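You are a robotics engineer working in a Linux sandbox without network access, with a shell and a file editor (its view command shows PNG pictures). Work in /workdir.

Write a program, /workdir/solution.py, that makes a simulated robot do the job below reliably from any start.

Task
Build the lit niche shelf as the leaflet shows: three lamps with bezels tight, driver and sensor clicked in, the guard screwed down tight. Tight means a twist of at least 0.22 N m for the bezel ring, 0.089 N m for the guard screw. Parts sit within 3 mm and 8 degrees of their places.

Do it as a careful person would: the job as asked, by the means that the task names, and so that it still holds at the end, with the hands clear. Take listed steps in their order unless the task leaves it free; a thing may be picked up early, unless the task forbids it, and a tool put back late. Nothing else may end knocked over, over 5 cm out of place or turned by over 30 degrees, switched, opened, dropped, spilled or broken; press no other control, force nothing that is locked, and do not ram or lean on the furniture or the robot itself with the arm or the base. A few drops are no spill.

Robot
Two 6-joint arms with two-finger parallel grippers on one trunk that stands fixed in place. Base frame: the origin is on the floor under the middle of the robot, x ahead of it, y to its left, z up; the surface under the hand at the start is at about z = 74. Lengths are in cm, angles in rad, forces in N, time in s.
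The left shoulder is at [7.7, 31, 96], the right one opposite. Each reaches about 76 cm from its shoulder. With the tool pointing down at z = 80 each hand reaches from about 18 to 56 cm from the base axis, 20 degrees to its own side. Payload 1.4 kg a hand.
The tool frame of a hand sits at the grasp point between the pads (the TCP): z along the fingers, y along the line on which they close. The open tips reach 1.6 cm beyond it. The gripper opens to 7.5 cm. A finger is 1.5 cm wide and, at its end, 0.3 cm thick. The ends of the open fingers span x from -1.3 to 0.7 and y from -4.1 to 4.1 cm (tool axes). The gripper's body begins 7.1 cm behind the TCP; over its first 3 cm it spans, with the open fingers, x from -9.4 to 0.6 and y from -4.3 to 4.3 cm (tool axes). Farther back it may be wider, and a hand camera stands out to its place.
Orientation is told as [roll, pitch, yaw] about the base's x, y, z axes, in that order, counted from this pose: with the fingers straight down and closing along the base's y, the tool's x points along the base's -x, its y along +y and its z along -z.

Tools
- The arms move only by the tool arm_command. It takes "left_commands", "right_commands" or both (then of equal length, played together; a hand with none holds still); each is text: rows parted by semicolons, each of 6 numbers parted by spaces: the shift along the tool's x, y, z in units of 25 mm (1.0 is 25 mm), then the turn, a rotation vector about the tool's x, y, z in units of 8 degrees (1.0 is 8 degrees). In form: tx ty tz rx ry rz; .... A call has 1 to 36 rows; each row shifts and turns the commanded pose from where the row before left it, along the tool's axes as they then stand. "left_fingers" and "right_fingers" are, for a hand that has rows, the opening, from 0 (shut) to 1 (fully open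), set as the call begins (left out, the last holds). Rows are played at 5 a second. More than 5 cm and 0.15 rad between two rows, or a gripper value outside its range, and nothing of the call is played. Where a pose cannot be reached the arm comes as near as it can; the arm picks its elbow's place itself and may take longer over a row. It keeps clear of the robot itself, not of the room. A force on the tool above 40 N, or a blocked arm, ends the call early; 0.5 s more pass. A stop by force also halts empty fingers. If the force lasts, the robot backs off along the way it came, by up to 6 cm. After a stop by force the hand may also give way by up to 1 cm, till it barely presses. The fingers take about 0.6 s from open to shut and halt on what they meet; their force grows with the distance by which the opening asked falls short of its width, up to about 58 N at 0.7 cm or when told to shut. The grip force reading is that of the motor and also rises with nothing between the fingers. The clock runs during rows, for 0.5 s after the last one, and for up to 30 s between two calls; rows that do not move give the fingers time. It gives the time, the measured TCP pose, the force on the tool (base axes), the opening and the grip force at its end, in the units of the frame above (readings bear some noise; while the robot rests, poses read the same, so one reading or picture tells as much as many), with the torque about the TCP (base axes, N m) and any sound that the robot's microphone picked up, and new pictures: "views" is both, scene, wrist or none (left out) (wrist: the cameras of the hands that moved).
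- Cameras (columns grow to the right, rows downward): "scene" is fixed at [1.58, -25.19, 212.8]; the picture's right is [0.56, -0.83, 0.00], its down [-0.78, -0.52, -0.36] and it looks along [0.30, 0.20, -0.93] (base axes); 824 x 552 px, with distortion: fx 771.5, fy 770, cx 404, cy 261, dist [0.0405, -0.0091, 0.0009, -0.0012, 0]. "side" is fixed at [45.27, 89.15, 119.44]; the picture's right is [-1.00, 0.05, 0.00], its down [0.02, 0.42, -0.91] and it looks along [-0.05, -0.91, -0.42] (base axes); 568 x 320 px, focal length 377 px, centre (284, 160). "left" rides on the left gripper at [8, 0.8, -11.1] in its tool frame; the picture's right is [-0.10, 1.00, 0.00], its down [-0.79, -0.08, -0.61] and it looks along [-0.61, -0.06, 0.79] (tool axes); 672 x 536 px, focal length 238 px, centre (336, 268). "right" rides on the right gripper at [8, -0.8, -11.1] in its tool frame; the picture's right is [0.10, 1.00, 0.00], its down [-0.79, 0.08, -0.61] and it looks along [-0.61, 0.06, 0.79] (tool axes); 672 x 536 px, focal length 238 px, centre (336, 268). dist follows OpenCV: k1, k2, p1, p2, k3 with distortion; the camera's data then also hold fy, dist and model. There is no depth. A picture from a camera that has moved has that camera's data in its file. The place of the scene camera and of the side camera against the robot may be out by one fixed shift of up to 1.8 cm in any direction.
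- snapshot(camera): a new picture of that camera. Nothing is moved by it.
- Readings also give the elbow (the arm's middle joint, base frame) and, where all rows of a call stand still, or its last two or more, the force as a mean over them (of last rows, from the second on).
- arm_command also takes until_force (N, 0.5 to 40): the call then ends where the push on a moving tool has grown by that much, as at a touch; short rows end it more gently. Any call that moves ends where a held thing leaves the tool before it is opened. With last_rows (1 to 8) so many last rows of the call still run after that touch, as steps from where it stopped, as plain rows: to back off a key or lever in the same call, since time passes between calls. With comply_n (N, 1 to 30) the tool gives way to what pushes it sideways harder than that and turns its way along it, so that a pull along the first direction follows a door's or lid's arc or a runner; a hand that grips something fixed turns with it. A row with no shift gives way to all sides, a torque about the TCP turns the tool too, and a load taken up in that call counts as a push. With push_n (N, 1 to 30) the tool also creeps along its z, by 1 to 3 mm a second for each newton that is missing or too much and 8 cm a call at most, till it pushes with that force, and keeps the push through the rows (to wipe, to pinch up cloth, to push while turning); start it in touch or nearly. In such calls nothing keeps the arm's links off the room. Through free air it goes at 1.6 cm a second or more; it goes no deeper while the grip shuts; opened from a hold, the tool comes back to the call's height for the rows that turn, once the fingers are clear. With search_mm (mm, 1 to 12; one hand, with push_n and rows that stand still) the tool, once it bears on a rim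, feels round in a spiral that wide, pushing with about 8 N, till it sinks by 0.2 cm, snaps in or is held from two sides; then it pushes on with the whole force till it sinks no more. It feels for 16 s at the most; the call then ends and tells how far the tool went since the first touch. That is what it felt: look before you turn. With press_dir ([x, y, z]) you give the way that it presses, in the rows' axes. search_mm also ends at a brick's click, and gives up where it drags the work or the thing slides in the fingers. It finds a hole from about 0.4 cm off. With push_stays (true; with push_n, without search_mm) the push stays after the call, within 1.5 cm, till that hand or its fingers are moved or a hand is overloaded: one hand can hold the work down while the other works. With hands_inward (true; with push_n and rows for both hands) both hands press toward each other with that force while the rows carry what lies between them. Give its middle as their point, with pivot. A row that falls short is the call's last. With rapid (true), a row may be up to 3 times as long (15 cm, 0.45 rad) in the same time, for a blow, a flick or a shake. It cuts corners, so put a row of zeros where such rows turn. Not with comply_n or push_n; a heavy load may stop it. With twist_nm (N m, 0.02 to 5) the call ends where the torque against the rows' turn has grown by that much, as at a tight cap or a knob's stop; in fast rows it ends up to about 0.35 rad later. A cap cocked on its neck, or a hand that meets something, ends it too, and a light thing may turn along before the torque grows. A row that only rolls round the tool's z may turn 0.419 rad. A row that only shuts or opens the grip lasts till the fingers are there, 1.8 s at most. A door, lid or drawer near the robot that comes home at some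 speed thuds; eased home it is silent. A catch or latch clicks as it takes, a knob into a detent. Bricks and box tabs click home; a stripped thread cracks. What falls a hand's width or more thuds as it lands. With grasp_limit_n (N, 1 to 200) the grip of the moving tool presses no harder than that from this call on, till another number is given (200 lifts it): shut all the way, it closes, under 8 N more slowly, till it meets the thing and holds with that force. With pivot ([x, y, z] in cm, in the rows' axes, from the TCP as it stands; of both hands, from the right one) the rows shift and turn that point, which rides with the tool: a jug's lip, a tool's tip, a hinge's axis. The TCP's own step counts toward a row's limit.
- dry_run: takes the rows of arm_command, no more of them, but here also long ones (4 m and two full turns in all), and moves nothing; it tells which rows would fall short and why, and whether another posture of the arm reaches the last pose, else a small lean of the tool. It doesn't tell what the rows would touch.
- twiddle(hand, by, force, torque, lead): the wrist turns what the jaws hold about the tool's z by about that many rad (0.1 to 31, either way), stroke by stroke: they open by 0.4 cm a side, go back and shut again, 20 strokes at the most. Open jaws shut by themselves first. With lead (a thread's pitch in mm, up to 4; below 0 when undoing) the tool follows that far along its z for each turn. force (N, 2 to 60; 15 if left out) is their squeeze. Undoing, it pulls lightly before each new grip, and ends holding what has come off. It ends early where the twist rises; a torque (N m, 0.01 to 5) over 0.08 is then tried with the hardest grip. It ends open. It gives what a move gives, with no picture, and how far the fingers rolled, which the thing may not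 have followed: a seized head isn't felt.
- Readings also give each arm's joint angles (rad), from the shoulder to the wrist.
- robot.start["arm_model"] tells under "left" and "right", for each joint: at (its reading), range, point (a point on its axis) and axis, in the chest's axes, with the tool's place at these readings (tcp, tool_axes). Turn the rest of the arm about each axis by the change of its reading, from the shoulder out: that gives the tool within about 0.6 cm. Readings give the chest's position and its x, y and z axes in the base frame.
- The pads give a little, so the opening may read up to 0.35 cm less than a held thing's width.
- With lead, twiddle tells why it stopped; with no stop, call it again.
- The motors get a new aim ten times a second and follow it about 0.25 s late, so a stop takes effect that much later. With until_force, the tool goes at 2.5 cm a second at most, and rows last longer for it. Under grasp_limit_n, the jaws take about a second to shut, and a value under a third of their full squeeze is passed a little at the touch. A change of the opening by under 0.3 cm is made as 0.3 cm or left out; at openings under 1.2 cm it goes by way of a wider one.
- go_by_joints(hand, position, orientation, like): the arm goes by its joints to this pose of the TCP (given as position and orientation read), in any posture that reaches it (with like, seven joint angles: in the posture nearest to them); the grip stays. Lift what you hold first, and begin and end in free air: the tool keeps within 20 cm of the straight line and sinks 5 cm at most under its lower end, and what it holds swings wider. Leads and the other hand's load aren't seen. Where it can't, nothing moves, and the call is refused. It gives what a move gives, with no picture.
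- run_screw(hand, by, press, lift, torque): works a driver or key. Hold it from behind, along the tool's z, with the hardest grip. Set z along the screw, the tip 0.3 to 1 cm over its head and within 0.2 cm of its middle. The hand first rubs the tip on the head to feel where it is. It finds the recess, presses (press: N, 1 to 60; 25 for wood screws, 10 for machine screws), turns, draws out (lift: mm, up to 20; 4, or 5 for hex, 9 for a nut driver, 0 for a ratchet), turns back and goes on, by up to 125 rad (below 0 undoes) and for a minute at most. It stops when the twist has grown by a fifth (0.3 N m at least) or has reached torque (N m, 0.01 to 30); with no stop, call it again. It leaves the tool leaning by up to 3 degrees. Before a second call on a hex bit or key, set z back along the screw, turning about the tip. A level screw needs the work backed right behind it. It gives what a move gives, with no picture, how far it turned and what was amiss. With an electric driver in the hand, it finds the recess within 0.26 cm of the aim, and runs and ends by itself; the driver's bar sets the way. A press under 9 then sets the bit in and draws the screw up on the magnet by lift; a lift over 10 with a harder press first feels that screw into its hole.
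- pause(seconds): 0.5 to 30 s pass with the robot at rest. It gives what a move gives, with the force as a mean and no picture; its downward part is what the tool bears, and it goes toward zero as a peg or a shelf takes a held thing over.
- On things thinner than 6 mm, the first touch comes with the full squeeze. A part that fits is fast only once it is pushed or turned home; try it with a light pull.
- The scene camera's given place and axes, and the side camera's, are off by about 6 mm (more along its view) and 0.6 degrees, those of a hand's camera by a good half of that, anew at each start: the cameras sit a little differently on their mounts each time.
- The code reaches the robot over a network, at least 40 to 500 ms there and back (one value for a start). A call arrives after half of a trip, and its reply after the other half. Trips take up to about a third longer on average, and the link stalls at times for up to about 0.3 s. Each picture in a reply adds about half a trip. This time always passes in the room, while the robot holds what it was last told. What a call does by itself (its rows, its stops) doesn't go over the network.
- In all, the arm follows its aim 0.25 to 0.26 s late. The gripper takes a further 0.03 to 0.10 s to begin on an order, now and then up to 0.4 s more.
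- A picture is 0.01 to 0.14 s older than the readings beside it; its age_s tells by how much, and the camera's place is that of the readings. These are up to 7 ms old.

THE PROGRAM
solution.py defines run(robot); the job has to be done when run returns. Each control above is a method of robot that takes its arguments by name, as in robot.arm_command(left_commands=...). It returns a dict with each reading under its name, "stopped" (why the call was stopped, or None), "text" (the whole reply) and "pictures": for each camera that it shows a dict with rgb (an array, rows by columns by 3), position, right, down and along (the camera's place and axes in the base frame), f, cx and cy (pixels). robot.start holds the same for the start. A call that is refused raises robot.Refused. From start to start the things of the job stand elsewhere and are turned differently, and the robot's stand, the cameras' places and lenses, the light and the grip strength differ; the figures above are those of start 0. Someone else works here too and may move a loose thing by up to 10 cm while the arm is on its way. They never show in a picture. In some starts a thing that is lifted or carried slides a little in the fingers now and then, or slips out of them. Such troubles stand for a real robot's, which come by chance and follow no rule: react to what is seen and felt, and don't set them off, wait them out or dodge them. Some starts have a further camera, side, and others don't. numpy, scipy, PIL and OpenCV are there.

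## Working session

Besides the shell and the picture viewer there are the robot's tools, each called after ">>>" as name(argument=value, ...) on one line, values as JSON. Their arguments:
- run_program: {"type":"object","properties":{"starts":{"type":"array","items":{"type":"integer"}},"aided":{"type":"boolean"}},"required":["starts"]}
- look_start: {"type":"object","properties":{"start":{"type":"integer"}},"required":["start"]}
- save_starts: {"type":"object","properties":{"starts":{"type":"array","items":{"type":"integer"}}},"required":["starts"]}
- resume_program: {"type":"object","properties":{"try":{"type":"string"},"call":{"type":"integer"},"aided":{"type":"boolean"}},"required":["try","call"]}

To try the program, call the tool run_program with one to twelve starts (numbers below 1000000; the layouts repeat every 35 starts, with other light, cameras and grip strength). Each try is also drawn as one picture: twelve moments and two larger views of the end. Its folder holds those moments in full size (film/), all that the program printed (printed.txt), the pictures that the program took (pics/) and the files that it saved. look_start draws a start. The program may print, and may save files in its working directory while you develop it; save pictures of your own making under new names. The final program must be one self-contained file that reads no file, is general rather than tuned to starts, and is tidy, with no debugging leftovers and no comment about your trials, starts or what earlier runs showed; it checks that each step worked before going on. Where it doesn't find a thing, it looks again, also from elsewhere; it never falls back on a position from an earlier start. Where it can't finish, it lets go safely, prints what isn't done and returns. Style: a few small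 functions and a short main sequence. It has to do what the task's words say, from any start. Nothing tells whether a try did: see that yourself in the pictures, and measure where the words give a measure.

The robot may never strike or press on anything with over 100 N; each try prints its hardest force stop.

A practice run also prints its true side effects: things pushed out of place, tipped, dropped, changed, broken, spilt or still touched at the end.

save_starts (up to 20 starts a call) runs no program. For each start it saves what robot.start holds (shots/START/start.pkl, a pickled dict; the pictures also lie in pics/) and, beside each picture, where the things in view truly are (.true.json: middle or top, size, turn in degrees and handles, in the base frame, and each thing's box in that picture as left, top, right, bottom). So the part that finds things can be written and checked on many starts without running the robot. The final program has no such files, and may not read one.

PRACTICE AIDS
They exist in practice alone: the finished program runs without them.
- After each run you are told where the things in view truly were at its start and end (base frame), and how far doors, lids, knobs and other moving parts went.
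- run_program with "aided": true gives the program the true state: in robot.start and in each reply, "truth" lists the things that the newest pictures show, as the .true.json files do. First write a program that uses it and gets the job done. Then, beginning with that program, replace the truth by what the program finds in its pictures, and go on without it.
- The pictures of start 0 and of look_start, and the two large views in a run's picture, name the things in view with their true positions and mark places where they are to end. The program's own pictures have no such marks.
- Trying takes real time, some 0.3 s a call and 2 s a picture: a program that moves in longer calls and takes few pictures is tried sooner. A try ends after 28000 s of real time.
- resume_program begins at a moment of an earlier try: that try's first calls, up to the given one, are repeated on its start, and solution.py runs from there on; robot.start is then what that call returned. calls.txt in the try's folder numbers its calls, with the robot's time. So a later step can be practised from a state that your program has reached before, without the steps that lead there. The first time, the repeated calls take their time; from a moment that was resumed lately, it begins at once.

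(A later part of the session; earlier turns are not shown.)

View /workdir/v/a.png

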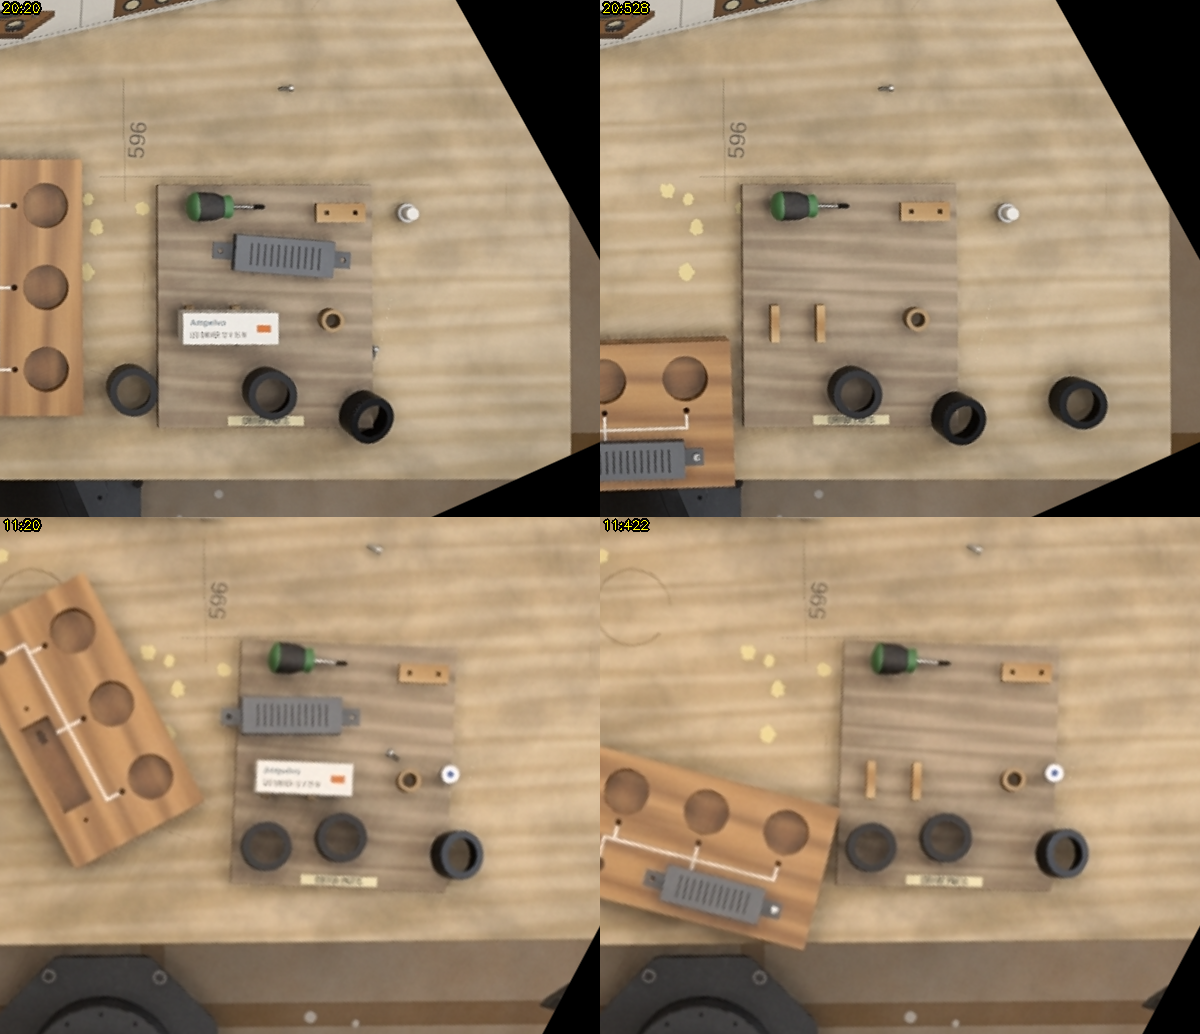

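```bash
cd /workdir && cp -r src src_041 2>/dev/null; wc -l src/*.py && cat b.sh ed.py && cat src/a_geom.py src/d_arm.py
```

```text
  181 src/a_geom.py
  183 src/b_vision.py
  200 src/c_models.py
  237 src/d_arm.py
  150 src/e_scene.py
  175 src/f_rig.py
  166 src/g_parts.py
  123 src/h_plan.py
  394 src/i_skills.py
  137 src/j_main.py
 1946 total
#!/bin/bash
cd /workdir && python3 build.py "$1" $2 $3
def sub(p,a,b):
    p='/workdir/'+p;s=open(p).read();assert s.count(a)==1,(p,a,s.count(a));open(p,'w').write(s.replace(a,b))
def cut(p,a,b,new):
    "replace from the start of text a up to (not including) text b; b=None: to the end"
    p='/workdir/'+p;s=open(p).read();assert s.count(a)==1,(p,a,s.count(a));i=s.index(a);j=len(s) if b is None else s.index(b,i+1)
    open(p,'w').write(s[:i]+new+s[j:])
from contextlib import suppress
from copy import copy
from dataclasses import dataclass, field

import cv2
import numpy as np
from scipy.linalg import block_diag
from scipy.spatial.transform import Rotation

TABLE = 74.0
X, Y, Z = np.eye(3)
PI = np.pi


class Trouble(Exception):
    """A step did not work out."""


class Stopped(Trouble):
    """A move ended early."""


# ---------------------------------------------------------------- poses (4 x 4, cm and rad)

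def move(x=0.0, y=0.0, z=0.0):
    T = np.eye(4)
    T[:3, 3] = x, y, z
    return T


def turn(vector):
    T = np.eye(4)
    T[:3, :3] = cv2.Rodrigues(np.array(vector, float))[0]
    return T


def spin(axis, angle):
    """The turn about an axis for an angle, or the turns for an array of them."""
    K, a = np.pad(np.cross(np.eye(3), axis), (0, 1)), np.asarray(angle)[..., None, None]
    return np.eye(4) + np.sin(a) * K + (1 - np.cos(a)) * (K @ K)


def inv(T):
    out = np.eye(4)
    out[:3, :3] = T[:3, :3].T
    out[:3, 3] = -T[:3, 3] @ T[:3, :3]
    return out


def step_of(T):
    """Shift and rotation vector of a pose."""
    return np.r_[T[:3, 3], Rotation.from_matrix(T[:3, :3]).as_rotvec()]


def pose_of(step):
    return move(*step[:3]) @ turn(step[3:])


def carry(T, points):
    return np.asarray(points) @ T[:3, :3].T + T[:3, 3]


def carry_all(poses, points):
    return points @ np.swapaxes(poses[..., :3, :3], -1, -2) + poses[..., None, :3, 3]


def between(A, B, t):
    return A @ pose_of(t * step_of(inv(A) @ B))


def raised(T, height):
    return move(z=height) @ T


def swung(T, vector):
    """The pose, turned where it stands by a rotation vector in the base's axes."""
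    return move(*T[:3, 3]) @ turn(vector) @ move(*-T[:3, 3]) @ T


def norm(v):
    return np.linalg.norm(v, axis=-1)


def yaw_of(T):
    return np.arctan2(T[1, 0], T[0, 0])


def tilt_of(T):
    return np.arccos(np.clip(T[..., 2, 2], -1, 1))


def wrap(angle):
    return (angle + PI) % (2 * PI) - PI


def span(reach, step):
    n = round(reach / step)
    return np.arange(-n, n + 1) * step


def shifted(T, xs, ys, zs=(0.0,)):
    """The pose, shifted over a grid in the base's axes."""
    grid = np.stack(np.meshgrid(xs, ys, zs), -1).reshape(-1, 3)
    poses = np.tile(T, (len(grid), 1, 1))
    poses[:, :3, 3] += grid
    return poses


def gap(T, half, points):
    """How far these points lie, seen from above, outside a rectangle round the pose."""
    c, s = np.cos(yaw_of(T)), np.sin(yaw_of(T))
    return norm(np.maximum(abs((points[..., :2] - T[:2, 3]) @ [[c, -s], [s, c]]) - half, 0))


def hand_at(point, yaw, tilt=0.0):
    """The tool at this point, fingers down, turned by `yaw` and then tilted so that its camera sinks."""
    return move(*point) @ turn(yaw * Z) @ turn(-tilt * Y) @ DOWN


# ---------------------------------------------------------------- the arms' kinematics

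DOWN = np.diag([-1.0, 1.0, -1.0, 1.0])
SIDES = {"left": 1, "right": -1}
LOW = np.array([-2.58, -1.536, 0.30, -1.536, 0.035, -2.059])
HIGH = np.array([2.58, 2.059, 3.054, 1.536, 3.107, 2.059])
UPPER_ARM, FOREARM, WRIST, HAND = 26.4, np.array([24.5, 0, 6.0]), 7.4, np.array([4.4, 0, 16.63])
# The robot keeps these balls round a hand (middle, radius) out of these boxes round its body (middle, half sides).
HAND_BALLS = np.array([[8.4, 0, -11.3, 2], [-4.1, 0, -6.5, 7.2], [-2.2, 0, -1.7, 5]])
BODY_BOXES = np.array([[[1, 0, 72.3], [15, 44.5, 12.3]], [[6.1, 30, 98.7], [5.1, 3.7, 7.8]], [[-5.4, 0, 100], [8.6, 19, 30]]])


def links(q, sign):
    """The frames of the six joints, then that of the tool."""
    q = np.moveaxis(q, -1, 0)
    out = [move(6, 30 * sign, 96) @ spin(Z, -sign * q[0])]
    out.append(out[-1] @ move(2) @ spin(Y, q[1]))
    out.append(out[-1] @ move(z=UPPER_ARM) @ spin(Y, q[2] - PI / 2))
    out.append(out[-1] @ move(*FOREARM) @ spin(Y, q[3] - PI / 2))
    out.append(out[-1] @ move(z=-WRIST) @ spin(X, sign * (q[4] - PI / 2)))
    out.append(out[-1] @ spin(Z, sign * q[5]))
    return out + [out[-1] @ DOWN @ move(*HAND)]


def forward(q, sign):
    return links(q, sign)[-1]


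def inverse(T, sign):
    """Joint angles for a pose or a stack of poses; the elbow's angle is negative where it is too far."""
    wrist = T[..., :3, 3] - T[..., :3, :3] @ HAND - [6, 30 * sign, 96]
    swing = np.arctan2(wrist[..., 1], wrist[..., 0])
    R = T[..., :3, :3] * [-1, 1, -1]
    c, s = np.cos(swing)[..., None], np.sin(swing)[..., None]
    ahead, across = c * R[..., 0, :] + s * R[..., 1, :], c * R[..., 1, :] - s * R[..., 0, :]
    pitch = np.arctan2(ahead[..., 2], R[..., 2, 2])
    lean = -np.arcsin(np.clip(across[..., 2], -1, 1))
    roll = np.arctan2(across[..., 0], across[..., 1])
    x = norm(wrist[..., :2]) - 2 + WRIST * np.sin(pitch)
    z = wrist[..., 2] + WRIST * np.cos(pitch)
    a, b = UPPER_ARM, norm(FOREARM)
    cosine = (x * x + z * z - a * a - b * b) / (2 * a * b)
    bend = np.arccos(np.clip(cosine, -1, 1))
    shoulder = np.arctan2(x, z) - np.arctan2(b * np.sin(bend), a + b * np.cos(bend))
    elbow = np.where(cosine > 1, -cosine, bend + np.arctan2(FOREARM[2], FOREARM[0]))
    return np.stack([-sign * swing, shoulder, elbow, pitch - shoulder - elbow + PI, PI / 2 + sign * lean,
                     sign * roll], -1)


def jacobian(q, sign):
    """How the tool shifts (m) and turns for each joint, in the base's axes."""
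    *joints, tool = links(q, sign)
    axes = [-sign * Z, Y, Y, Y, sign * X, sign * Z]
    axes = np.array([F[:3, :3] @ a for F, a in zip(joints, axes)])
    return np.r_[np.cross(axes, [(tool - F)[:3, 3] / 100 for F in joints]).T, axes.T]


def body_clearance(poses):
    balls = carry_all(poses, HAND_BALLS[:, :3])
    balls[..., 1] = abs(balls[..., 1])
    outside = np.maximum(abs(balls[..., None, :] - BODY_BOXES[:, 0]) - BODY_BOXES[:, 1], 0)
    return (norm(outside).min(-1) - HAND_BALLS[:, 3]).min(-1)


# ---------------------------------------------------------------- one arm

OPEN = 7.5
CLEAR = 81.3
STIFFNESS = np.array([80.0, 80.0, 80.0, 10.0, 10.0, 10.0])
BACKLASH = np.array([1.7, 0, 0, 0, 0, 0.5]) / 1000
RUN_IN = np.outer([4, 4, 3.2, 2.4, 1.8, 1.3, 0.9, 0.6, 0.3, 0], [-6, -10, -12, 10, -8, -6]) / 1000
# An arm's errors: the zeros of its six joints, then a shift and a tilt of the whole arm.
USUAL_ERRORS = np.array([0, 0.005, 0, 0, 0, 0, 0, 0, 0.3, 0, -0.012])
ERROR_SPREAD = np.array([0.012, 0.009, 0.009, 0.05, 0.035, 0.05, 3, 3, 3, 0.006, 0.006])


class Arm:
    """An arm with soft joints. `q` are its joints as read, `aim` as commanded, `pose` is where the tool truly is."""

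    def __init__(self, robot, side):
        self.robot, self.side, self.sign = robot, side, SIDES[side]
        self.shoulder = np.array([6.0, 30 * self.sign])
        self.mount = CAMERA[side]
        self.set_errors(USUAL_ERRORS)
        self.q, self.play, self.bias = None, np.zeros(6), np.zeros(6)
        self.load = None        # what it holds, as a part whose pose is in the tool's frame
        self.weight = 0.0
        self.parked = self.clicked = False
        self.read(robot.start)
        self.aim = self.q

    def set_errors(self, errors):
        middle = move(42, 20 * self.sign, 82)
        self.offset, self.frame = errors[:6], middle @ pose_of(np.r_[errors[6:], 0]) @ inv(middle)

    def first_doubt(self):
        """The covariance of its errors, which leave the tool within a centimetre or so in front of the robot."""
        sure = np.diag(1 / ERROR_SPREAD ** 2)
        for x, y in ((30, 10), (48, 10), (48, 35), (30, 45)):
            J = 100 * jacobian(inverse(hand_at([x, y * self.sign, 82], 0), self.sign), self.sign)[:3]
            J = np.c_[J, np.eye(3), np.cross([X, Y], [x - 42, (y - 20) * self.sign, 0]).T]
            sure += J.T @ J / 0.7 ** 2
        return np.linalg.inv(sure)

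    def read(self, reply):
        tool = move(*reply[self.side + "_position"])
        tool[:3, :3] = Rotation.from_euler("xyz", reply[self.side + "_orientation"]).as_matrix()
        q = inverse(tool @ DOWN, self.sign)
        if self.q is not None:
            self.play = np.clip(self.play + self.q - q, -BACKLASH, BACKLASH)
        self.q, self.reply = q, reply
        self.width, self.squeeze = reply[self.side + "_width"], reply[self.side + "_grasp_force"]

    def slack(self, q):
        """What the true joint angles have over the readings: zero errors and sag."""
        s, e, w, r = np.moveaxis(q[..., 1:5], -1, 0)
        reach = UPPER_ARM * np.sin(s) - FOREARM[0] * np.sin(-s - e) - FOREARM[2] * np.cos(s + e)
        return self.offset + np.stack([0 * s, 0.00026 * (reach - 33), 0 * s, 0.011 * np.sin(s + e + w),
                                       0.0107 * np.cos(r), 0 * s], -1)

    @property
    def joints(self):
        return self.q + self.slack(self.q) + self.play

    @property
    def pose(self):
        return self.frame @ forward(self.joints, self.sign)

    @property
    def holds(self):
        return self.load is not None and self.width > 0.7 * self.load.kind.width - 0.35

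    def margins(self, poses):
        """The angle that each joint has left at these poses, then the hand's room from the body (dm)."""
        q = inverse(inv(self.frame) @ poses, self.sign)
        both = np.array([q - self.slack(q), inverse(poses, self.sign)])
        room = (body_clearance(forward(both[0], self.sign)) - 0.7) / 10
        return np.concatenate([np.minimum(both - LOW, HIGH - both).min(0), room[..., None]], -1)

    def within_reach(self, T, margin=0.13):
        """The pose, shifted as far as is needed to leave elbow and wrist this angle and to clear the body."""
        back = np.r_[self.shoulder - T[:2, 3], 0] / norm(self.shoulder - T[:2, 3])
        while self.margins(T)[2:4].min() < margin and norm(self.shoulder - T[:2, 3]) > 20:
            T = move(*0.2 * back) @ T
        while self.margins(T)[6] < margin and T[0, 3] < 36:
            T = move(0.2, 0, 0.1) @ T
        return T

    def aim_at(self, T, push=0.0):
        """The joint command that brings the tool to a pose, where it then pushes down with this many N."""
        T = self.within_reach(move(*self.bias[:3]) @ swung(T, self.bias[3:]), 0.02)
        true = inverse(inv(self.frame) @ T, self.sign)
        bend = jacobian(true, self.sign)[2] * (self.weight - push) / STIFFNESS
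        return np.clip(true - self.slack(true) + bend, LOW + 0.005, HIGH - 0.005)

    def send(self, aims, width=None, rest=0, **options):
        """Command these joint angles one after the other."""
        rows = []
        for aim in aims:
            n = int(abs(aim - self.aim).max() / 0.25) + 1
            while True:
                poses = [forward(q, self.sign) for q in np.linspace(self.aim, aim, n + 1)]
                steps = np.array([step_of(inv(a) @ b) for a, b in zip(poses, poses[1:])])
                excess = max(norm(steps[:, :3]).max() / 4, norm(steps[:, 3:]).max() / 0.14)
                if excess <= 1:
                    break
                n = int(n * excess) + 1
            rows += list(steps)
            self.aim = aim
        self.run_rows(rows + [np.zeros(6)] * rest, width, **options)

    def run_rows(self, rows, width=None, **options):
        self.parked = False
        if width is not None:
            options[self.side + "_fingers"] = float(np.clip(width / OPEN, 0, 1))
        rows = [" ".join(f"{v:.6f}" for v in row / np.repeat([2.5, np.radians(8)], 3)) for row in rows]
        for first in range(0, len(rows), 36):
            self.read(self.robot.arm_command(**{self.side + "_commands": ";".join(rows[first:first + 36])}, **options))
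            trace("send", self)
            self.clicked |= "snap" in self.reply["text"] or "click" in self.reply["text"]
            if self.reply["stopped"] or "out of reach" in self.reply["text"]:
                self.aim = self.q
                raise Stopped(f"the {self.side} arm was stopped: {self.reply['stopped'] or 'out of reach'}")

    def straight(self, goal, step=2.0, **options):
        here = self.pose
        whole = step_of(inv(here) @ goal)
        n = int(max(norm(whole[:3]) / step, norm(whole[3:]) / 0.1)) + 1
        self.send([self.aim_at(between(here, goal, t)) for t in np.arange(1, n + 1) / n], **options)

    def aloft(self, T):
        """The pose, raised till the hand and its load clear all that stands on the table."""
        points = hand_points(self.width)
        if self.load:
            points = np.r_[points, carry(self.load.pose, self.load.kind.outline())]
        return self.within_reach(raised(T, max(0, CLEAR - carry(T, points)[:, 2].min())))

    def travel(self, goal, **options):
        """Go up, across and down."""
        here = self.pose
        whole = step_of(inv(here) @ goal)
        if norm(whole[3:]) < 0.1 and norm((goal - here)[:2, 3]) < 2.5 and goal[2, 3] > here[2, 3] - 1:
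            return self.straight(goal, **options)
        ends = [inverse(self.aloft(T), self.sign) for T in (here, goal)]
        path = [self.aloft(forward(q, self.sign)) for q in np.linspace(*ends, int(abs(ends[1] - ends[0]).max() / 0.11) + 2)]
        path = [path[0]] * int(path[0][2, 3] > here[2, 3] + 1) + path + [path[-1]] * int(path[-1][2, 3] > goal[2, 3] + 1)
        self.bias = self.bias / 2
        self.send([self.aim_at(T) for T in path + [goal]], **options)

    def lower(self, goal, last=0.0):
        """Come down on a pose, the last cm in a straight line; gives the tool's miss.

        All joints run in the same way each time, so that their friction always holds them back alike.
        """
        top, here = raised(goal, last), self.pose
        path = [self.aim_at(raised(here, top[2, 3] + 1 - here[2, 3]))] * int(here[2, 3] < top[2, 3] - 0.3)
        path += list(np.clip(self.aim_at(top) + RUN_IN, LOW + 0.005, HIGH - 0.005))
        path += [self.aim_at(raised(goal, z)) for z in np.linspace(last, 0, int(np.ceil(last / 0.3)) + 1)[1:]]
        self.send(path, rest=1)
        pose = self.pose
        return np.r_[(pose - goal)[:3, 3], goal[:3, :3] @ step_of(inv(goal) @ pose)[3:]]

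    def rehearse(self, goal, within=0.07, tries=3):
        """Come down in free air, to learn by how much the tool misses."""
        for k in range(tries):
            miss = self.lower(goal)
            trace("rehearse", miss * [10, 10, 10, 57, 57, 57])
            good = norm(miss[:3] * [1, 1, 0.4]) < within
            self.bias = self.bias - np.clip(miss, -1, 1) * np.repeat([0.85, 0.6], 3) / (1 + 0.7 * k + good)
            if good:
                break

    def press(self, force, at=None, rest=1, **options):
        self.send([self.aim_at(self.pose if at is None else at, force)], rest=rest, **options)

    def open(self, width):
        self.send([], width=width, rest=2)

    def shut(self, force):
        """Close the fingers gently, then squeeze with this many N."""
        self.send([], width=0, rest=4, grasp_limit_n=min(force, 12))
        for more in (0, 3, -3, 150):
            if self.squeeze > min(0.8 * force, 40) or self.width < 0.3:
                break
            self.send([], width=0, rest=2, grasp_limit_n=min(force + more, 200))

    def jump(self, goal):
        """Go to a pose by the joints, which also makes the commanded pose known again after a stop."""
        self.bias = np.zeros(6)
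        aim = self.aim_at(goal)
        told = forward(aim, self.sign)
        angles = Rotation.from_matrix((told @ DOWN)[:3, :3]).as_euler("xyz")
        try:
            self.read(self.robot.go_by_joints(hand=self.side, position=told[:3, 3].tolist(), orientation=angles.tolist()))
        except self.robot.Refused as refusal:
            raise Stopped(f"the {self.side} arm could not go by its joints") from refusal
        self.aim = self.q if self.reply["stopped"] else aim

    def park(self):
        """Go out of the scene camera's way."""
        if not self.parked:
            goal = hand_at([22, 50 * self.sign, 92], 0.8 * self.sign)
            if self.pose[2, 3] < 90:
                self.travel(raised(goal, -1))
            self.jump(goal)
            self.parked = True

    def viewpoint(self, point, swing=0.0, height=6.0):
        """A pose from which the hand's camera sees this point well."""
        way = point[:2] - self.shoulder
        tilt = np.clip((norm(way) - 40) / 36, 0, 0.65)
        return self.within_reach(hand_at(point + height * Z, np.arctan2(way[1], way[0]) + swing, tilt), 0.2)

    def look(self):
        self.send([], rest=1, views="wrist")
        view = View(self.reply["pictures"][self.side], self.pose @ self.mount)
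        for sign in (-1, 1):
            for part in (np.r_[FINGER_INSIDE[:6], FINGER_OUTSIDE[:5]],
                         np.r_[FINGER_INSIDE[4:], FINGER_OUTSIDE[4:], FINGER_ROOT]):
                view.hide(carry(self.pose, on_finger(part, self.width, sign)))
        view.hide(carry(self.pose, [[x, y, -6.2] for x in (0.3, -40) for y in (-7, 7)] + [[6, y, -14] for y in (-7, 7)]))
        return view

    def outline(self):
        """Sets of points whose hulls cover the arm."""
        frames, cube = links(self.joints, self.sign), shifted(move(), *[(-4.5, 4.5)] * 3)[:, :3, 3]
        limbs = [np.r_[frames[a][:3, 3] + cube, frames[b][:3, 3] + cube] for a, b in ((0, 2), (2, 3), (3, 5))]
        return limbs + [carry(self.pose, [[x, y, z] for x, z in ((1, 2), (-10, -6), (11, -10), (0, -18)) for y in (-5.5, 5.5)])]

    def calibrate_camera(self, picture):
        """Find how the camera sits on the hand, from the outline of the fingers."""
        view, edges = View(picture, CAMERA[self.side]), finger_edges(self.width)
        poses = shifted(move(), span(0.9, 0.1), span(0.9, 0.1), span(0.6, 0.3))
        start = poses[np.argmax(edge_scores(view, edges[::2], poses))]
        fit = Fit([view], lambda eye: edges, move(), [0.3] * 3 + [0.005] * 3, (5, 3, 2, 2, 2), start)
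        trace("camera", self.side, fit.share, step_of(fit.pose))
        if fit.share > 0.75:
            self.mount = inv(fit.pose) @ CAMERA[self.side]
        return fit.share > 0.75
```

```bash
cd /workdir && cat src/h_plan.py src/j_main.py y0.py y4.py
```

```text
# ---------------------------------------------------------------- choosing grasps and places

class Ground:
    """How high things stand on the table, one part left out. Their sides slope, to keep the hand off them."""
    SLOPE = 1.6

    def __init__(self, rig, without=None):
        parts, clutter = rig.likely() + rig.on_shelf(), rig.clutter.copy()
        for part in parts + [without] * bool(without):
            clutter[part.distance(GRID) < (0.5 if part.kind is SCREW else 2.2)] = 0
        clutter = cv2.morphologyEx(clutter, cv2.MORPH_OPEN, disc(0.5)) | (GRID[..., 0] < 12)
        things = [(TRAY_TOP + 3.5, cv2.distanceTransform(1 - clutter, cv2.DIST_L2, 3) * CELL)]
        for T, holders in zip(rig.trays, HOLDERS):
            things.append((TRAY_TOP, gap(T, TRAY, GRID)))
            things += [(TRAY_TOP + at[2], np.maximum(gap(T @ move(*at), half, GRID) - r, 0)) for at, half, r in holders]
        things += [(carry(part.pose, part.kind.outline())[:, 2].max(), part.distance(GRID)) for part in parts
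                   if without is None or norm(part.middle - without.middle) > 0.5 + 0.5 * without.kind.radius]
        self.height = np.max([np.maximum(top - self.SLOPE * away, TABLE) for top, away in things], 0).astype(np.float32)
        self.room = cv2.distanceTransform((rig.bare & (self.height == TABLE)).astype(np.uint8), cv2.DIST_L2, 3) * CELL

    def under(self, points):
        return np.maximum(sample(self.height, cells(points)), TABLE)

    def free_places(self, kind, near, most=16):
        """Points of the bare table with room for a part and the fingers, those next to `near` first."""
        good = (self.room > kind.radius + max(kind.half) + 1.5) & (abs(FROM_SHOULDER - 35) < 12) & (GRID[..., 0] > 20)
        return [np.r_[GRID[at], TABLE] for at in peaks(good / (1 + norm(GRID - near[:2])), 5 / CELL, 0, most)]


def opening(kind):
    return min(kind.width + 1.7, OPEN)


def grasps(kind):
    """Poses of the tool in the frame of a part."""
    yaws = [0, PI] if any(kind.half) else np.arange(24) * PI / 12
    pitches = np.radians(np.arange(-132, 228, 6) if kind.lying else np.arange(-36, 49, 6))
    holds = [hand_at([*handle, -kind.depth], yaw, pitch) @ inv(pad_point(kind, pitch))
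             for handle in kind.handles for yaw in yaws for pitch in pitches]
    if kind is SCREW:  # taken askew, it turns between the fingers; that will do to bring it to a better place
        side = inv(kind.resting(turn(kind.lying * Y), 0 * Z))
        holds += [side @ hand_at([0.15, 0, 0.3], yaw, pitch) @ inv(pad_point(kind, pitch))
                  for yaw in yaws if abs(np.sin(yaw)) > 0.4 for pitch in np.radians([-15, 0, 15, 30, 42, 48])]
    return np.array(holds)


def pad_point(kind, pitch):
    """The place between the pads that goes to a part's grasping depth."""
    return move(0.12, 0, 1.3) if kind.lying else move(np.clip(1.5 * pitch, -0.5, 0.5), 0, 1.55)


def likes(kind, T):
    """All poses in which a part is the same as in this one."""
    n = kind.ways or 24
    return np.array([T @ turn(2 * PI * k / n * Z) for k in range(n)])


def costs(arm, ground, poses, width, steep=0.5):
    """How bad these poses of the tool are: for their tilt, the joints' limits and what the hand would touch."""
    cost = np.full(poses.shape[:-2], np.inf)
    ok = PI - tilt_of(poses) < max(0.92, 2 * steep - 0.1)
    margins = arm.margins(raised(poses[ok], 1.5)) - [0, 0, 0.08, 0, 0, 0, 0]
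    ok[ok] = margins.min(-1) > 0.03
    if ok.any():
        margins, poses = margins[margins.min(-1) > 0.03], poses[ok]
        points = carry_all(poses, hand_points(width))
        deep = np.maximum((ground.under(points) - points[..., 2]).max(-1) - 0.1, 0)
        cost[ok] = (((PI - tilt_of(poses)) / steep) ** 2 + (poses[:, 2, 1] / 0.3) ** 2
                    + 3 * np.exp(-margins / 0.13).sum(-1) + np.where(deep < 1.2, (deep / 0.2) ** 2, np.inf))
    return cost


def fitting_costs(rig, arm, ground, poses, kind):
    """The same for poses at a seat, where the camera should be over the shelf, and straight over a screw."""
    if kind is SCREW:
        aslant = np.arccos(poses[..., 2, :3] @ [0.54, 0, -0.84])
        return costs(arm, ground, poses, 1.5) + np.where(aslant < 0.17, (aslant / 0.15) ** 2, np.inf)
    blind = gap(rig.shelf, (11, 4.5), carry_all(poses, np.array([[6.0, 0, 0]]))[..., 0, :])
    return costs(arm, ground, poses, opening(kind), 0.25) + (blind / 5) ** 2 * (kind is not SHELF)


def rests(kind, point):
    """Poses in which a part may be put down at a point. From the steepest of its tilts the sensor falls on its side."""
    tilts = {SCREW: [kind.lying], SENSOR: [0, kind.lying, 1.85, PI]}.get(kind, [0])
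    return [kind.resting(R, point) for tilt in tilts for R in kind.on_side(12, tilt)]


def plan(rig, part, seat):
    """The arm and the grasp for a part, and where to put it down first if it can't go straight to its seat.

    `seat` is in the base frame; with None the part only goes out of the way.
    """
    kind, ground, width = part.kind, Ground(rig, part), opening(part.kind)
    if not kind.ways and abs(part.pose[2, 2]) < 0.999:
        part.pose = part.pose @ turn(np.arctan2(-part.pose[2, 1], -part.pose[2, 0]) * Z)
    holds = grasps(kind)
    hands = part.pose @ holds
    again = sum(6 * (norm((hands - T)[:, :3, :3].reshape(-1, 9)) < 0.6) * (norm((hands - T)[:, :3, 3]) < 1.5) for T in rig.misses)
    askew = 3 * (abs(holds[:, 2, 1]) > 0.1)
    take = np.array([costs(arm, ground, hands, width) + again + askew for arm in rig.arms])
    give = np.zeros_like(take)
    if seat is not None:
        ends = likes(kind, raised(seat, kind.short))[:, None] @ holds
        give = np.array([fitting_costs(rig, arm, ground, ends, kind).min(0) for arm in rig.arms])
    total, stages = (take + give + (np.inf if seat is None else 0))[:, None], [None]
    if total.min() > 6 + 3 * (kind is SCREW) and kind is not SHELF:
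        near = np.array([30, 50 * np.sign(part.pose[1, 3])]) if seat is None else rig.shelf[:2, 3]
        stages += [T for point in ground.free_places(kind, near) for T in rests(kind, point)]
    if len(stages) > 1:
        put, ahead = np.array([costs(arm, ground, np.array(stages[1:])[:, None] @ holds, width) for arm in rig.arms]), give
        for _ in range(3):
            later = (put + (ahead + askew)[:, None]).min((0, 2))[:, None] + 4
            ahead = np.minimum(give, (put + later).min(1))
        total = np.concatenate([total, take[:, None] + put + later], 1)
    a, s, g = np.unravel_index(np.argmin(total), total.shape)
    trace("plan", kind.name, part.pose[:3, 3], "tilt", np.degrees(tilt_of(part.pose)).round(), rig.arms[a].side, "direct",
          total[:, 0].min().round(1), "best", total.min().round(1), "take", take[a, g].round(1), "hand tilt",
          np.degrees(PI - tilt_of(part.pose @ holds[g])).round(), None if s == 0 else (stages[s][:3, 3], np.degrees(tilt_of(stages[s])).round()))
    if np.isinf(total.min()) or take[a, g] > 16:
        raise Trouble(f"no hand can take the {kind.name} where it lies")
    return rig.arms[a], holds[g], stages[s]


# ---------------------------------------------------------------- the job

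def clear_hand(rig, arm):
    """Bring a hand into free air, and put down what it still holds."""
    if arm.load and not arm.holds:
        lost = Part(arm.load.kind, arm.pose @ arm.load.pose)
        rig.strays.insert(0, Part(lost.kind, lost.kind.resting(turn(yaw_of(lost.pose) * Z), np.r_[lost.middle[:2], rig.surface(lost.middle)])))
        arm.load, arm.weight = None, 0.0
    if arm.load and arm.load.kind is SHELF:
        arm.straight(raised(arm.pose, SHELF_TOP - 0.5 - (arm.pose @ arm.load.pose)[2, 3]), step=0.5, rest=2)
        let_go(rig, arm)
    if not arm.load:
        arm.open(min(arm.width + 1.5, OPEN))
    with suppress(Stopped):
        arm.straight(arm.within_reach(raised(arm.pose, 4)), step=1.0)
    arm.jump(arm.aloft(arm.pose))
    if arm.load:
        put(rig, arm)


def recover(rig):
    """After trouble: have both hands empty and parked, and see whether the shelf has moved."""
    for _ in range(3):
        try:
            for arm in rig.arms:
                if not arm.parked:
                    clear_hand(rig, arm)
            return rig.refind_shelf()
        except Trouble as trouble:
            trace("TROUBLE in recovery", trouble)


def shelf_goal(rig):
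    """Where both arms reach all of the shelf: near the table's edge, between the trays."""
    middle = (rig.trays[0][1, 3] + rig.trays[1][1, 3]) / 2
    edge = carry(rig.edge, middle * Y)[0]
    yaw = -PI / 2 if edge < 26 and abs(wrap(yaw_of(rig.shelf) + PI / 2)) < 0.8 else PI / 2
    return move(max(min(edge + 9, 38), edge + 7.3, 32), middle, SHELF_TOP) @ turn(yaw * Z)


def make_room(rig, goal):
    """Set aside the parts that lie where the shelf is to go."""
    rig.survey()
    for guess in rig.likely():
        if Part(SHELF, goal).distance(guess.middle) < guess.kind.radius + 0.8 and Part(SHELF, rig.shelf).distance(guess.middle):
            part = examine(rig, guess)
            if part:
                arm, grasp, stage = plan(rig, part, None)
                pick(rig, arm, part, grasp)
                put(rig, arm, stage)
                rig.survey()


def move_shelf(rig):
    goal, shelf = shelf_goal(rig), Part(SHELF, rig.shelf)
    trace("goal", goal[:3, 3], yaw_of(goal), "from", shelf.pose[:3, 3], yaw_of(shelf.pose))
    make_room(rig, goal)
    arm, grasp, _ = plan(rig, shelf, goal)
    pick(rig, arm, shelf, grasp)
    path = np.array([between(shelf.pose, goal, t) for t in np.linspace(0, 1, 25)])
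    underside = shifted(move(), span(15, 1), span(8.5, 0.85))[:, :3, 3]
    lift = Ground(rig, shelf).under(carry_all(path, underside)).max() - TABLE + 1.2
    arm.send([arm.aim_at(raised(path[0], z) @ inv(arm.load.pose)) for z in np.linspace(0, lift, 6)], rest=1)
    trace("lifted", lift, arm.width, arm.reply[arm.side + "_contact_force"], (arm.pose @ arm.load.pose - path[0])[:3, 3])
    check_hold(arm)
    arm.send([arm.aim_at(raised(T, lift) @ inv(arm.load.pose)) for T in path])
    check_hold(arm)
    trace("set down", arm.lower(raised(goal, -0.5) @ inv(arm.load.pose), lift))
    rig.put_shelf(let_go(rig, arm).pose, 1.0, 0.05)
    rig.study_shelf()


def already_in(rig, part, seat):
    """The seat, turned as the part is, if the part that was just examined sits in it; else None."""
    seat = min(likes(part.kind, seat), key=lambda T: norm(step_of(inv(rig.shelf @ T) @ part.pose)[3:]))
    if norm((rig.shelf @ raised(seat, part.kind.short) - part.pose)[:3, 3]) < 0.7:
        with suppress(Trouble):
            check_seat(rig, rig.nearest(part.middle), part.kind, seat, part.kind.short)
            return seat


def fetch(rig, part, seat):
    """Gives the arm that holds the part ready for its seat, or None if the part could only be brought to a better place."""
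    if open_corner(rig, part):
        return None
    try:
        arm, grasp, stage = plan(rig, part, rig.shelf @ seat)
    except Trouble:
        return drag(rig, part)
    return arm if pick(rig, arm, part, grasp) and stage is None else put(rig, arm, stage)


def install(rig, arm, seat):
    """Put the load into a seat; gives the seat, turned as the part is."""
    kind, seat = arm.load.kind, bring(rig, arm, seat)
    (insert_screw if kind is SCREW else insert)(rig, arm, seat)
    let_go(rig, arm)
    check_seat(rig, arm, kind, raised(seat, -kind.short), kind.short)
    rig.strays.pop(0)
    return raised(seat, -kind.short)


def seat_part(rig, kind, seat):
    """Find a part and bring it to its seat, if need be by way of the table."""
    for _ in range(8):
        part = find(rig, kind)
        pose = already_in(rig, part, seat)
        if pose is None and (arm := fetch(rig, part, seat)):
            pose = install(rig, arm, seat)
        if pose is not None:
            return rig.fitted.append(Part(kind, pose))
    raise Trouble(f"the {kind.name} can't be taken the right way up")


def fasten(rig, part):
    kind, seat = part.kind, part.pose
    if kind in (SENSOR, DRIVER):
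        arm = click_in(rig, kind, seat, 3.0 * X * (kind is DRIVER))
    else:
        wrench = tighten_bezel(rig, part) if kind is BEZEL else tighten_screw(rig, part)
        wrench.leave()
        arm = wrench.arm
    check_seat(rig, arm, kind, seat)


def persist(rig, step, *arguments, tries=5):
    """Do a step, trying again after trouble."""
    for left in reversed(range(tries)):
        try:
            return step(rig, *arguments)
        except Trouble as trouble:
            trace("TROUBLE", trouble)
            recover(rig)
            if not left:
                raise
LAYOUTS = {(49.8, -0.9): 0, (36.1, 4.7): 1, (43.2, 0.5): 2, (43.4, 1.5): 3, (46.4, 7.1): 4, (58.1, -3.7): 5, (52.9, 12.1): 6, (44.6, 12.7): 7, (45.8, -0.8): 8, (49.2, 6.3): 9, (48.4, 3.6): 10, (56.2, 0.5): 11, (50.9, 11.3): 12, (41.2, 2.7): 13, (42.4, 3.4): 14, (52.6, -4.4): 15, (33.7, 4.5): 16, (53.5, 4.7): 17, (35.1, -5.3): 18, (52.5, 0.0): 19, (48.5, 9.6): 20, (49.9, 8.3): 21, (54.2, 0.5): 22, (41.8, -5.0): 23, (54.1, 13.1): 24, (48.2, 1.5): 25, (48.7, 5.5): 26, (53.3, 7.3): 27, (50.0, 6.0): 28, (46.4, 9.4): 29, (48.2, -7.0): 30, (52.3, 4.7): 31, (45.3, 3.9): 32, (47.8, -2.7): 33, (56.2, -4.0): 34}
def layout(robot):
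    c = next(t for t in robot.start['truth'] if t['name'] == 'niche shelf')['centre'][:2]
    return LAYOUTS[min(LAYOUTS, key=lambda k: norm(np.array(k) - c))]
def now(rig): return max(arm.reply['time_s'] for arm in rig.arms)
def stage(rig, name, step, *a, **k):
    t = now(rig); say('=====', name, 'at', round(t), time.strftime('%H:%M:%S'), 'cpu', round(time.process_time()))
    try: persist(rig, step, *a, **k); say('##', name, 'OK', round(now(rig) - t)); return True
    except Trouble as e: say('##', name, 'FAILED', e); return False
def job(robot, kinds, most=3, tries=3):
    rig = Rig(robot); RIG.append(rig); rig.calibrate(); dead = set()
    if not stage(rig, 'shelf', move_shelf, tries=2): return
    for kind in kinds:
        for n, seat in enumerate(kind.seats[:most]):
            place = tuple(seat[:2, 3])
            if place in dead: continue
            if stage(rig, f'{kind.name.split()[-1]}{n}', seat_part, kind, seat, tries=tries):
                if kind.short: stage(rig, f'fasten', fasten, rig.fitted[-1], tries=2)
            elif kind in (DRIVER, GUARD): return
            else: dead.add(place)
    rig.use(None); say('=====', 'end', 'at', round(now(rig)), time.strftime('%H:%M:%S'), 'cpu', round(time.process_time()))
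LAYOUTS = {(49.8, -0.9): 0, (36.1, 4.7): 1, (43.2, 0.5): 2, (43.4, 1.5): 3, (46.4, 7.1): 4, (58.1, -3.7): 5, (52.9, 12.1): 6, (44.6, 12.7): 7, (45.8, -0.8): 8, (49.2, 6.3): 9, (48.4, 3.6): 10, (56.2, 0.5): 11, (50.9, 11.3): 12, (41.2, 2.7): 13, (42.4, 3.4): 14, (52.6, -4.4): 15, (33.7, 4.5): 16, (53.5, 4.7): 17, (35.1, -5.3): 18, (52.5, 0.0): 19, (48.5, 9.6): 20, (49.9, 8.3): 21, (54.2, 0.5): 22, (41.8, -5.0): 23, (54.1, 13.1): 24, (48.2, 1.5): 25, (48.7, 5.5): 26, (53.3, 7.3): 27, (50.0, 6.0): 28, (46.4, 9.4): 29, (48.2, -7.0): 30, (52.3, 4.7): 31, (45.3, 3.9): 32, (47.8, -2.7): 33, (56.2, -4.0): 34}
def layout(robot):
    c = next(t for t in robot.start['truth'] if t['name'] == 'niche shelf')['centre'][:2]
    return LAYOUTS[min(LAYOUTS, key=lambda k: norm(np.array(k) - c))]
def now(rig): return max(arm.reply['time_s'] for arm in rig.arms)
def stage(rig, name, step, *a, **k):
    t = now(rig); say('=====', name, 'at', round(t), time.strftime('%H:%M:%S'), 'cpu', round(time.process_time()))
    try: persist(rig, step, *a, **k); say('##', name, 'OK', round(now(rig) - t)); return True
    except Trouble as e: say('##', name, 'FAILED', e); return False
def job(robot, kinds, most=3, tries=3):
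    rig = Rig(robot); RIG.append(rig); rig.calibrate(); dead = set()
    if not stage(rig, 'shelf', move_shelf, tries=2): return
    for kind in kinds:
        for n, seat in enumerate(kind.seats[:most]):
            place = tuple(seat[:2, 3])
            if place in dead: continue
            if stage(rig, f'{kind.name.split()[-1]}{n}', seat_part, kind, seat, tries=tries):
                if kind.short: stage(rig, f'fasten', fasten, rig.fitted[-1], tries=2)
            elif kind in (DRIVER, GUARD): return
            else: dead.add(place)
    rig.use(None); say('=====', 'end', 'at', round(now(rig)), time.strftime('%H:%M:%S'), 'cpu', round(time.process_time()))
def run(robot):
    job(robot, PARTS[:5] if layout(robot) in (0, 7, 16, 17, 22, 24) else PARTS[5:])
```

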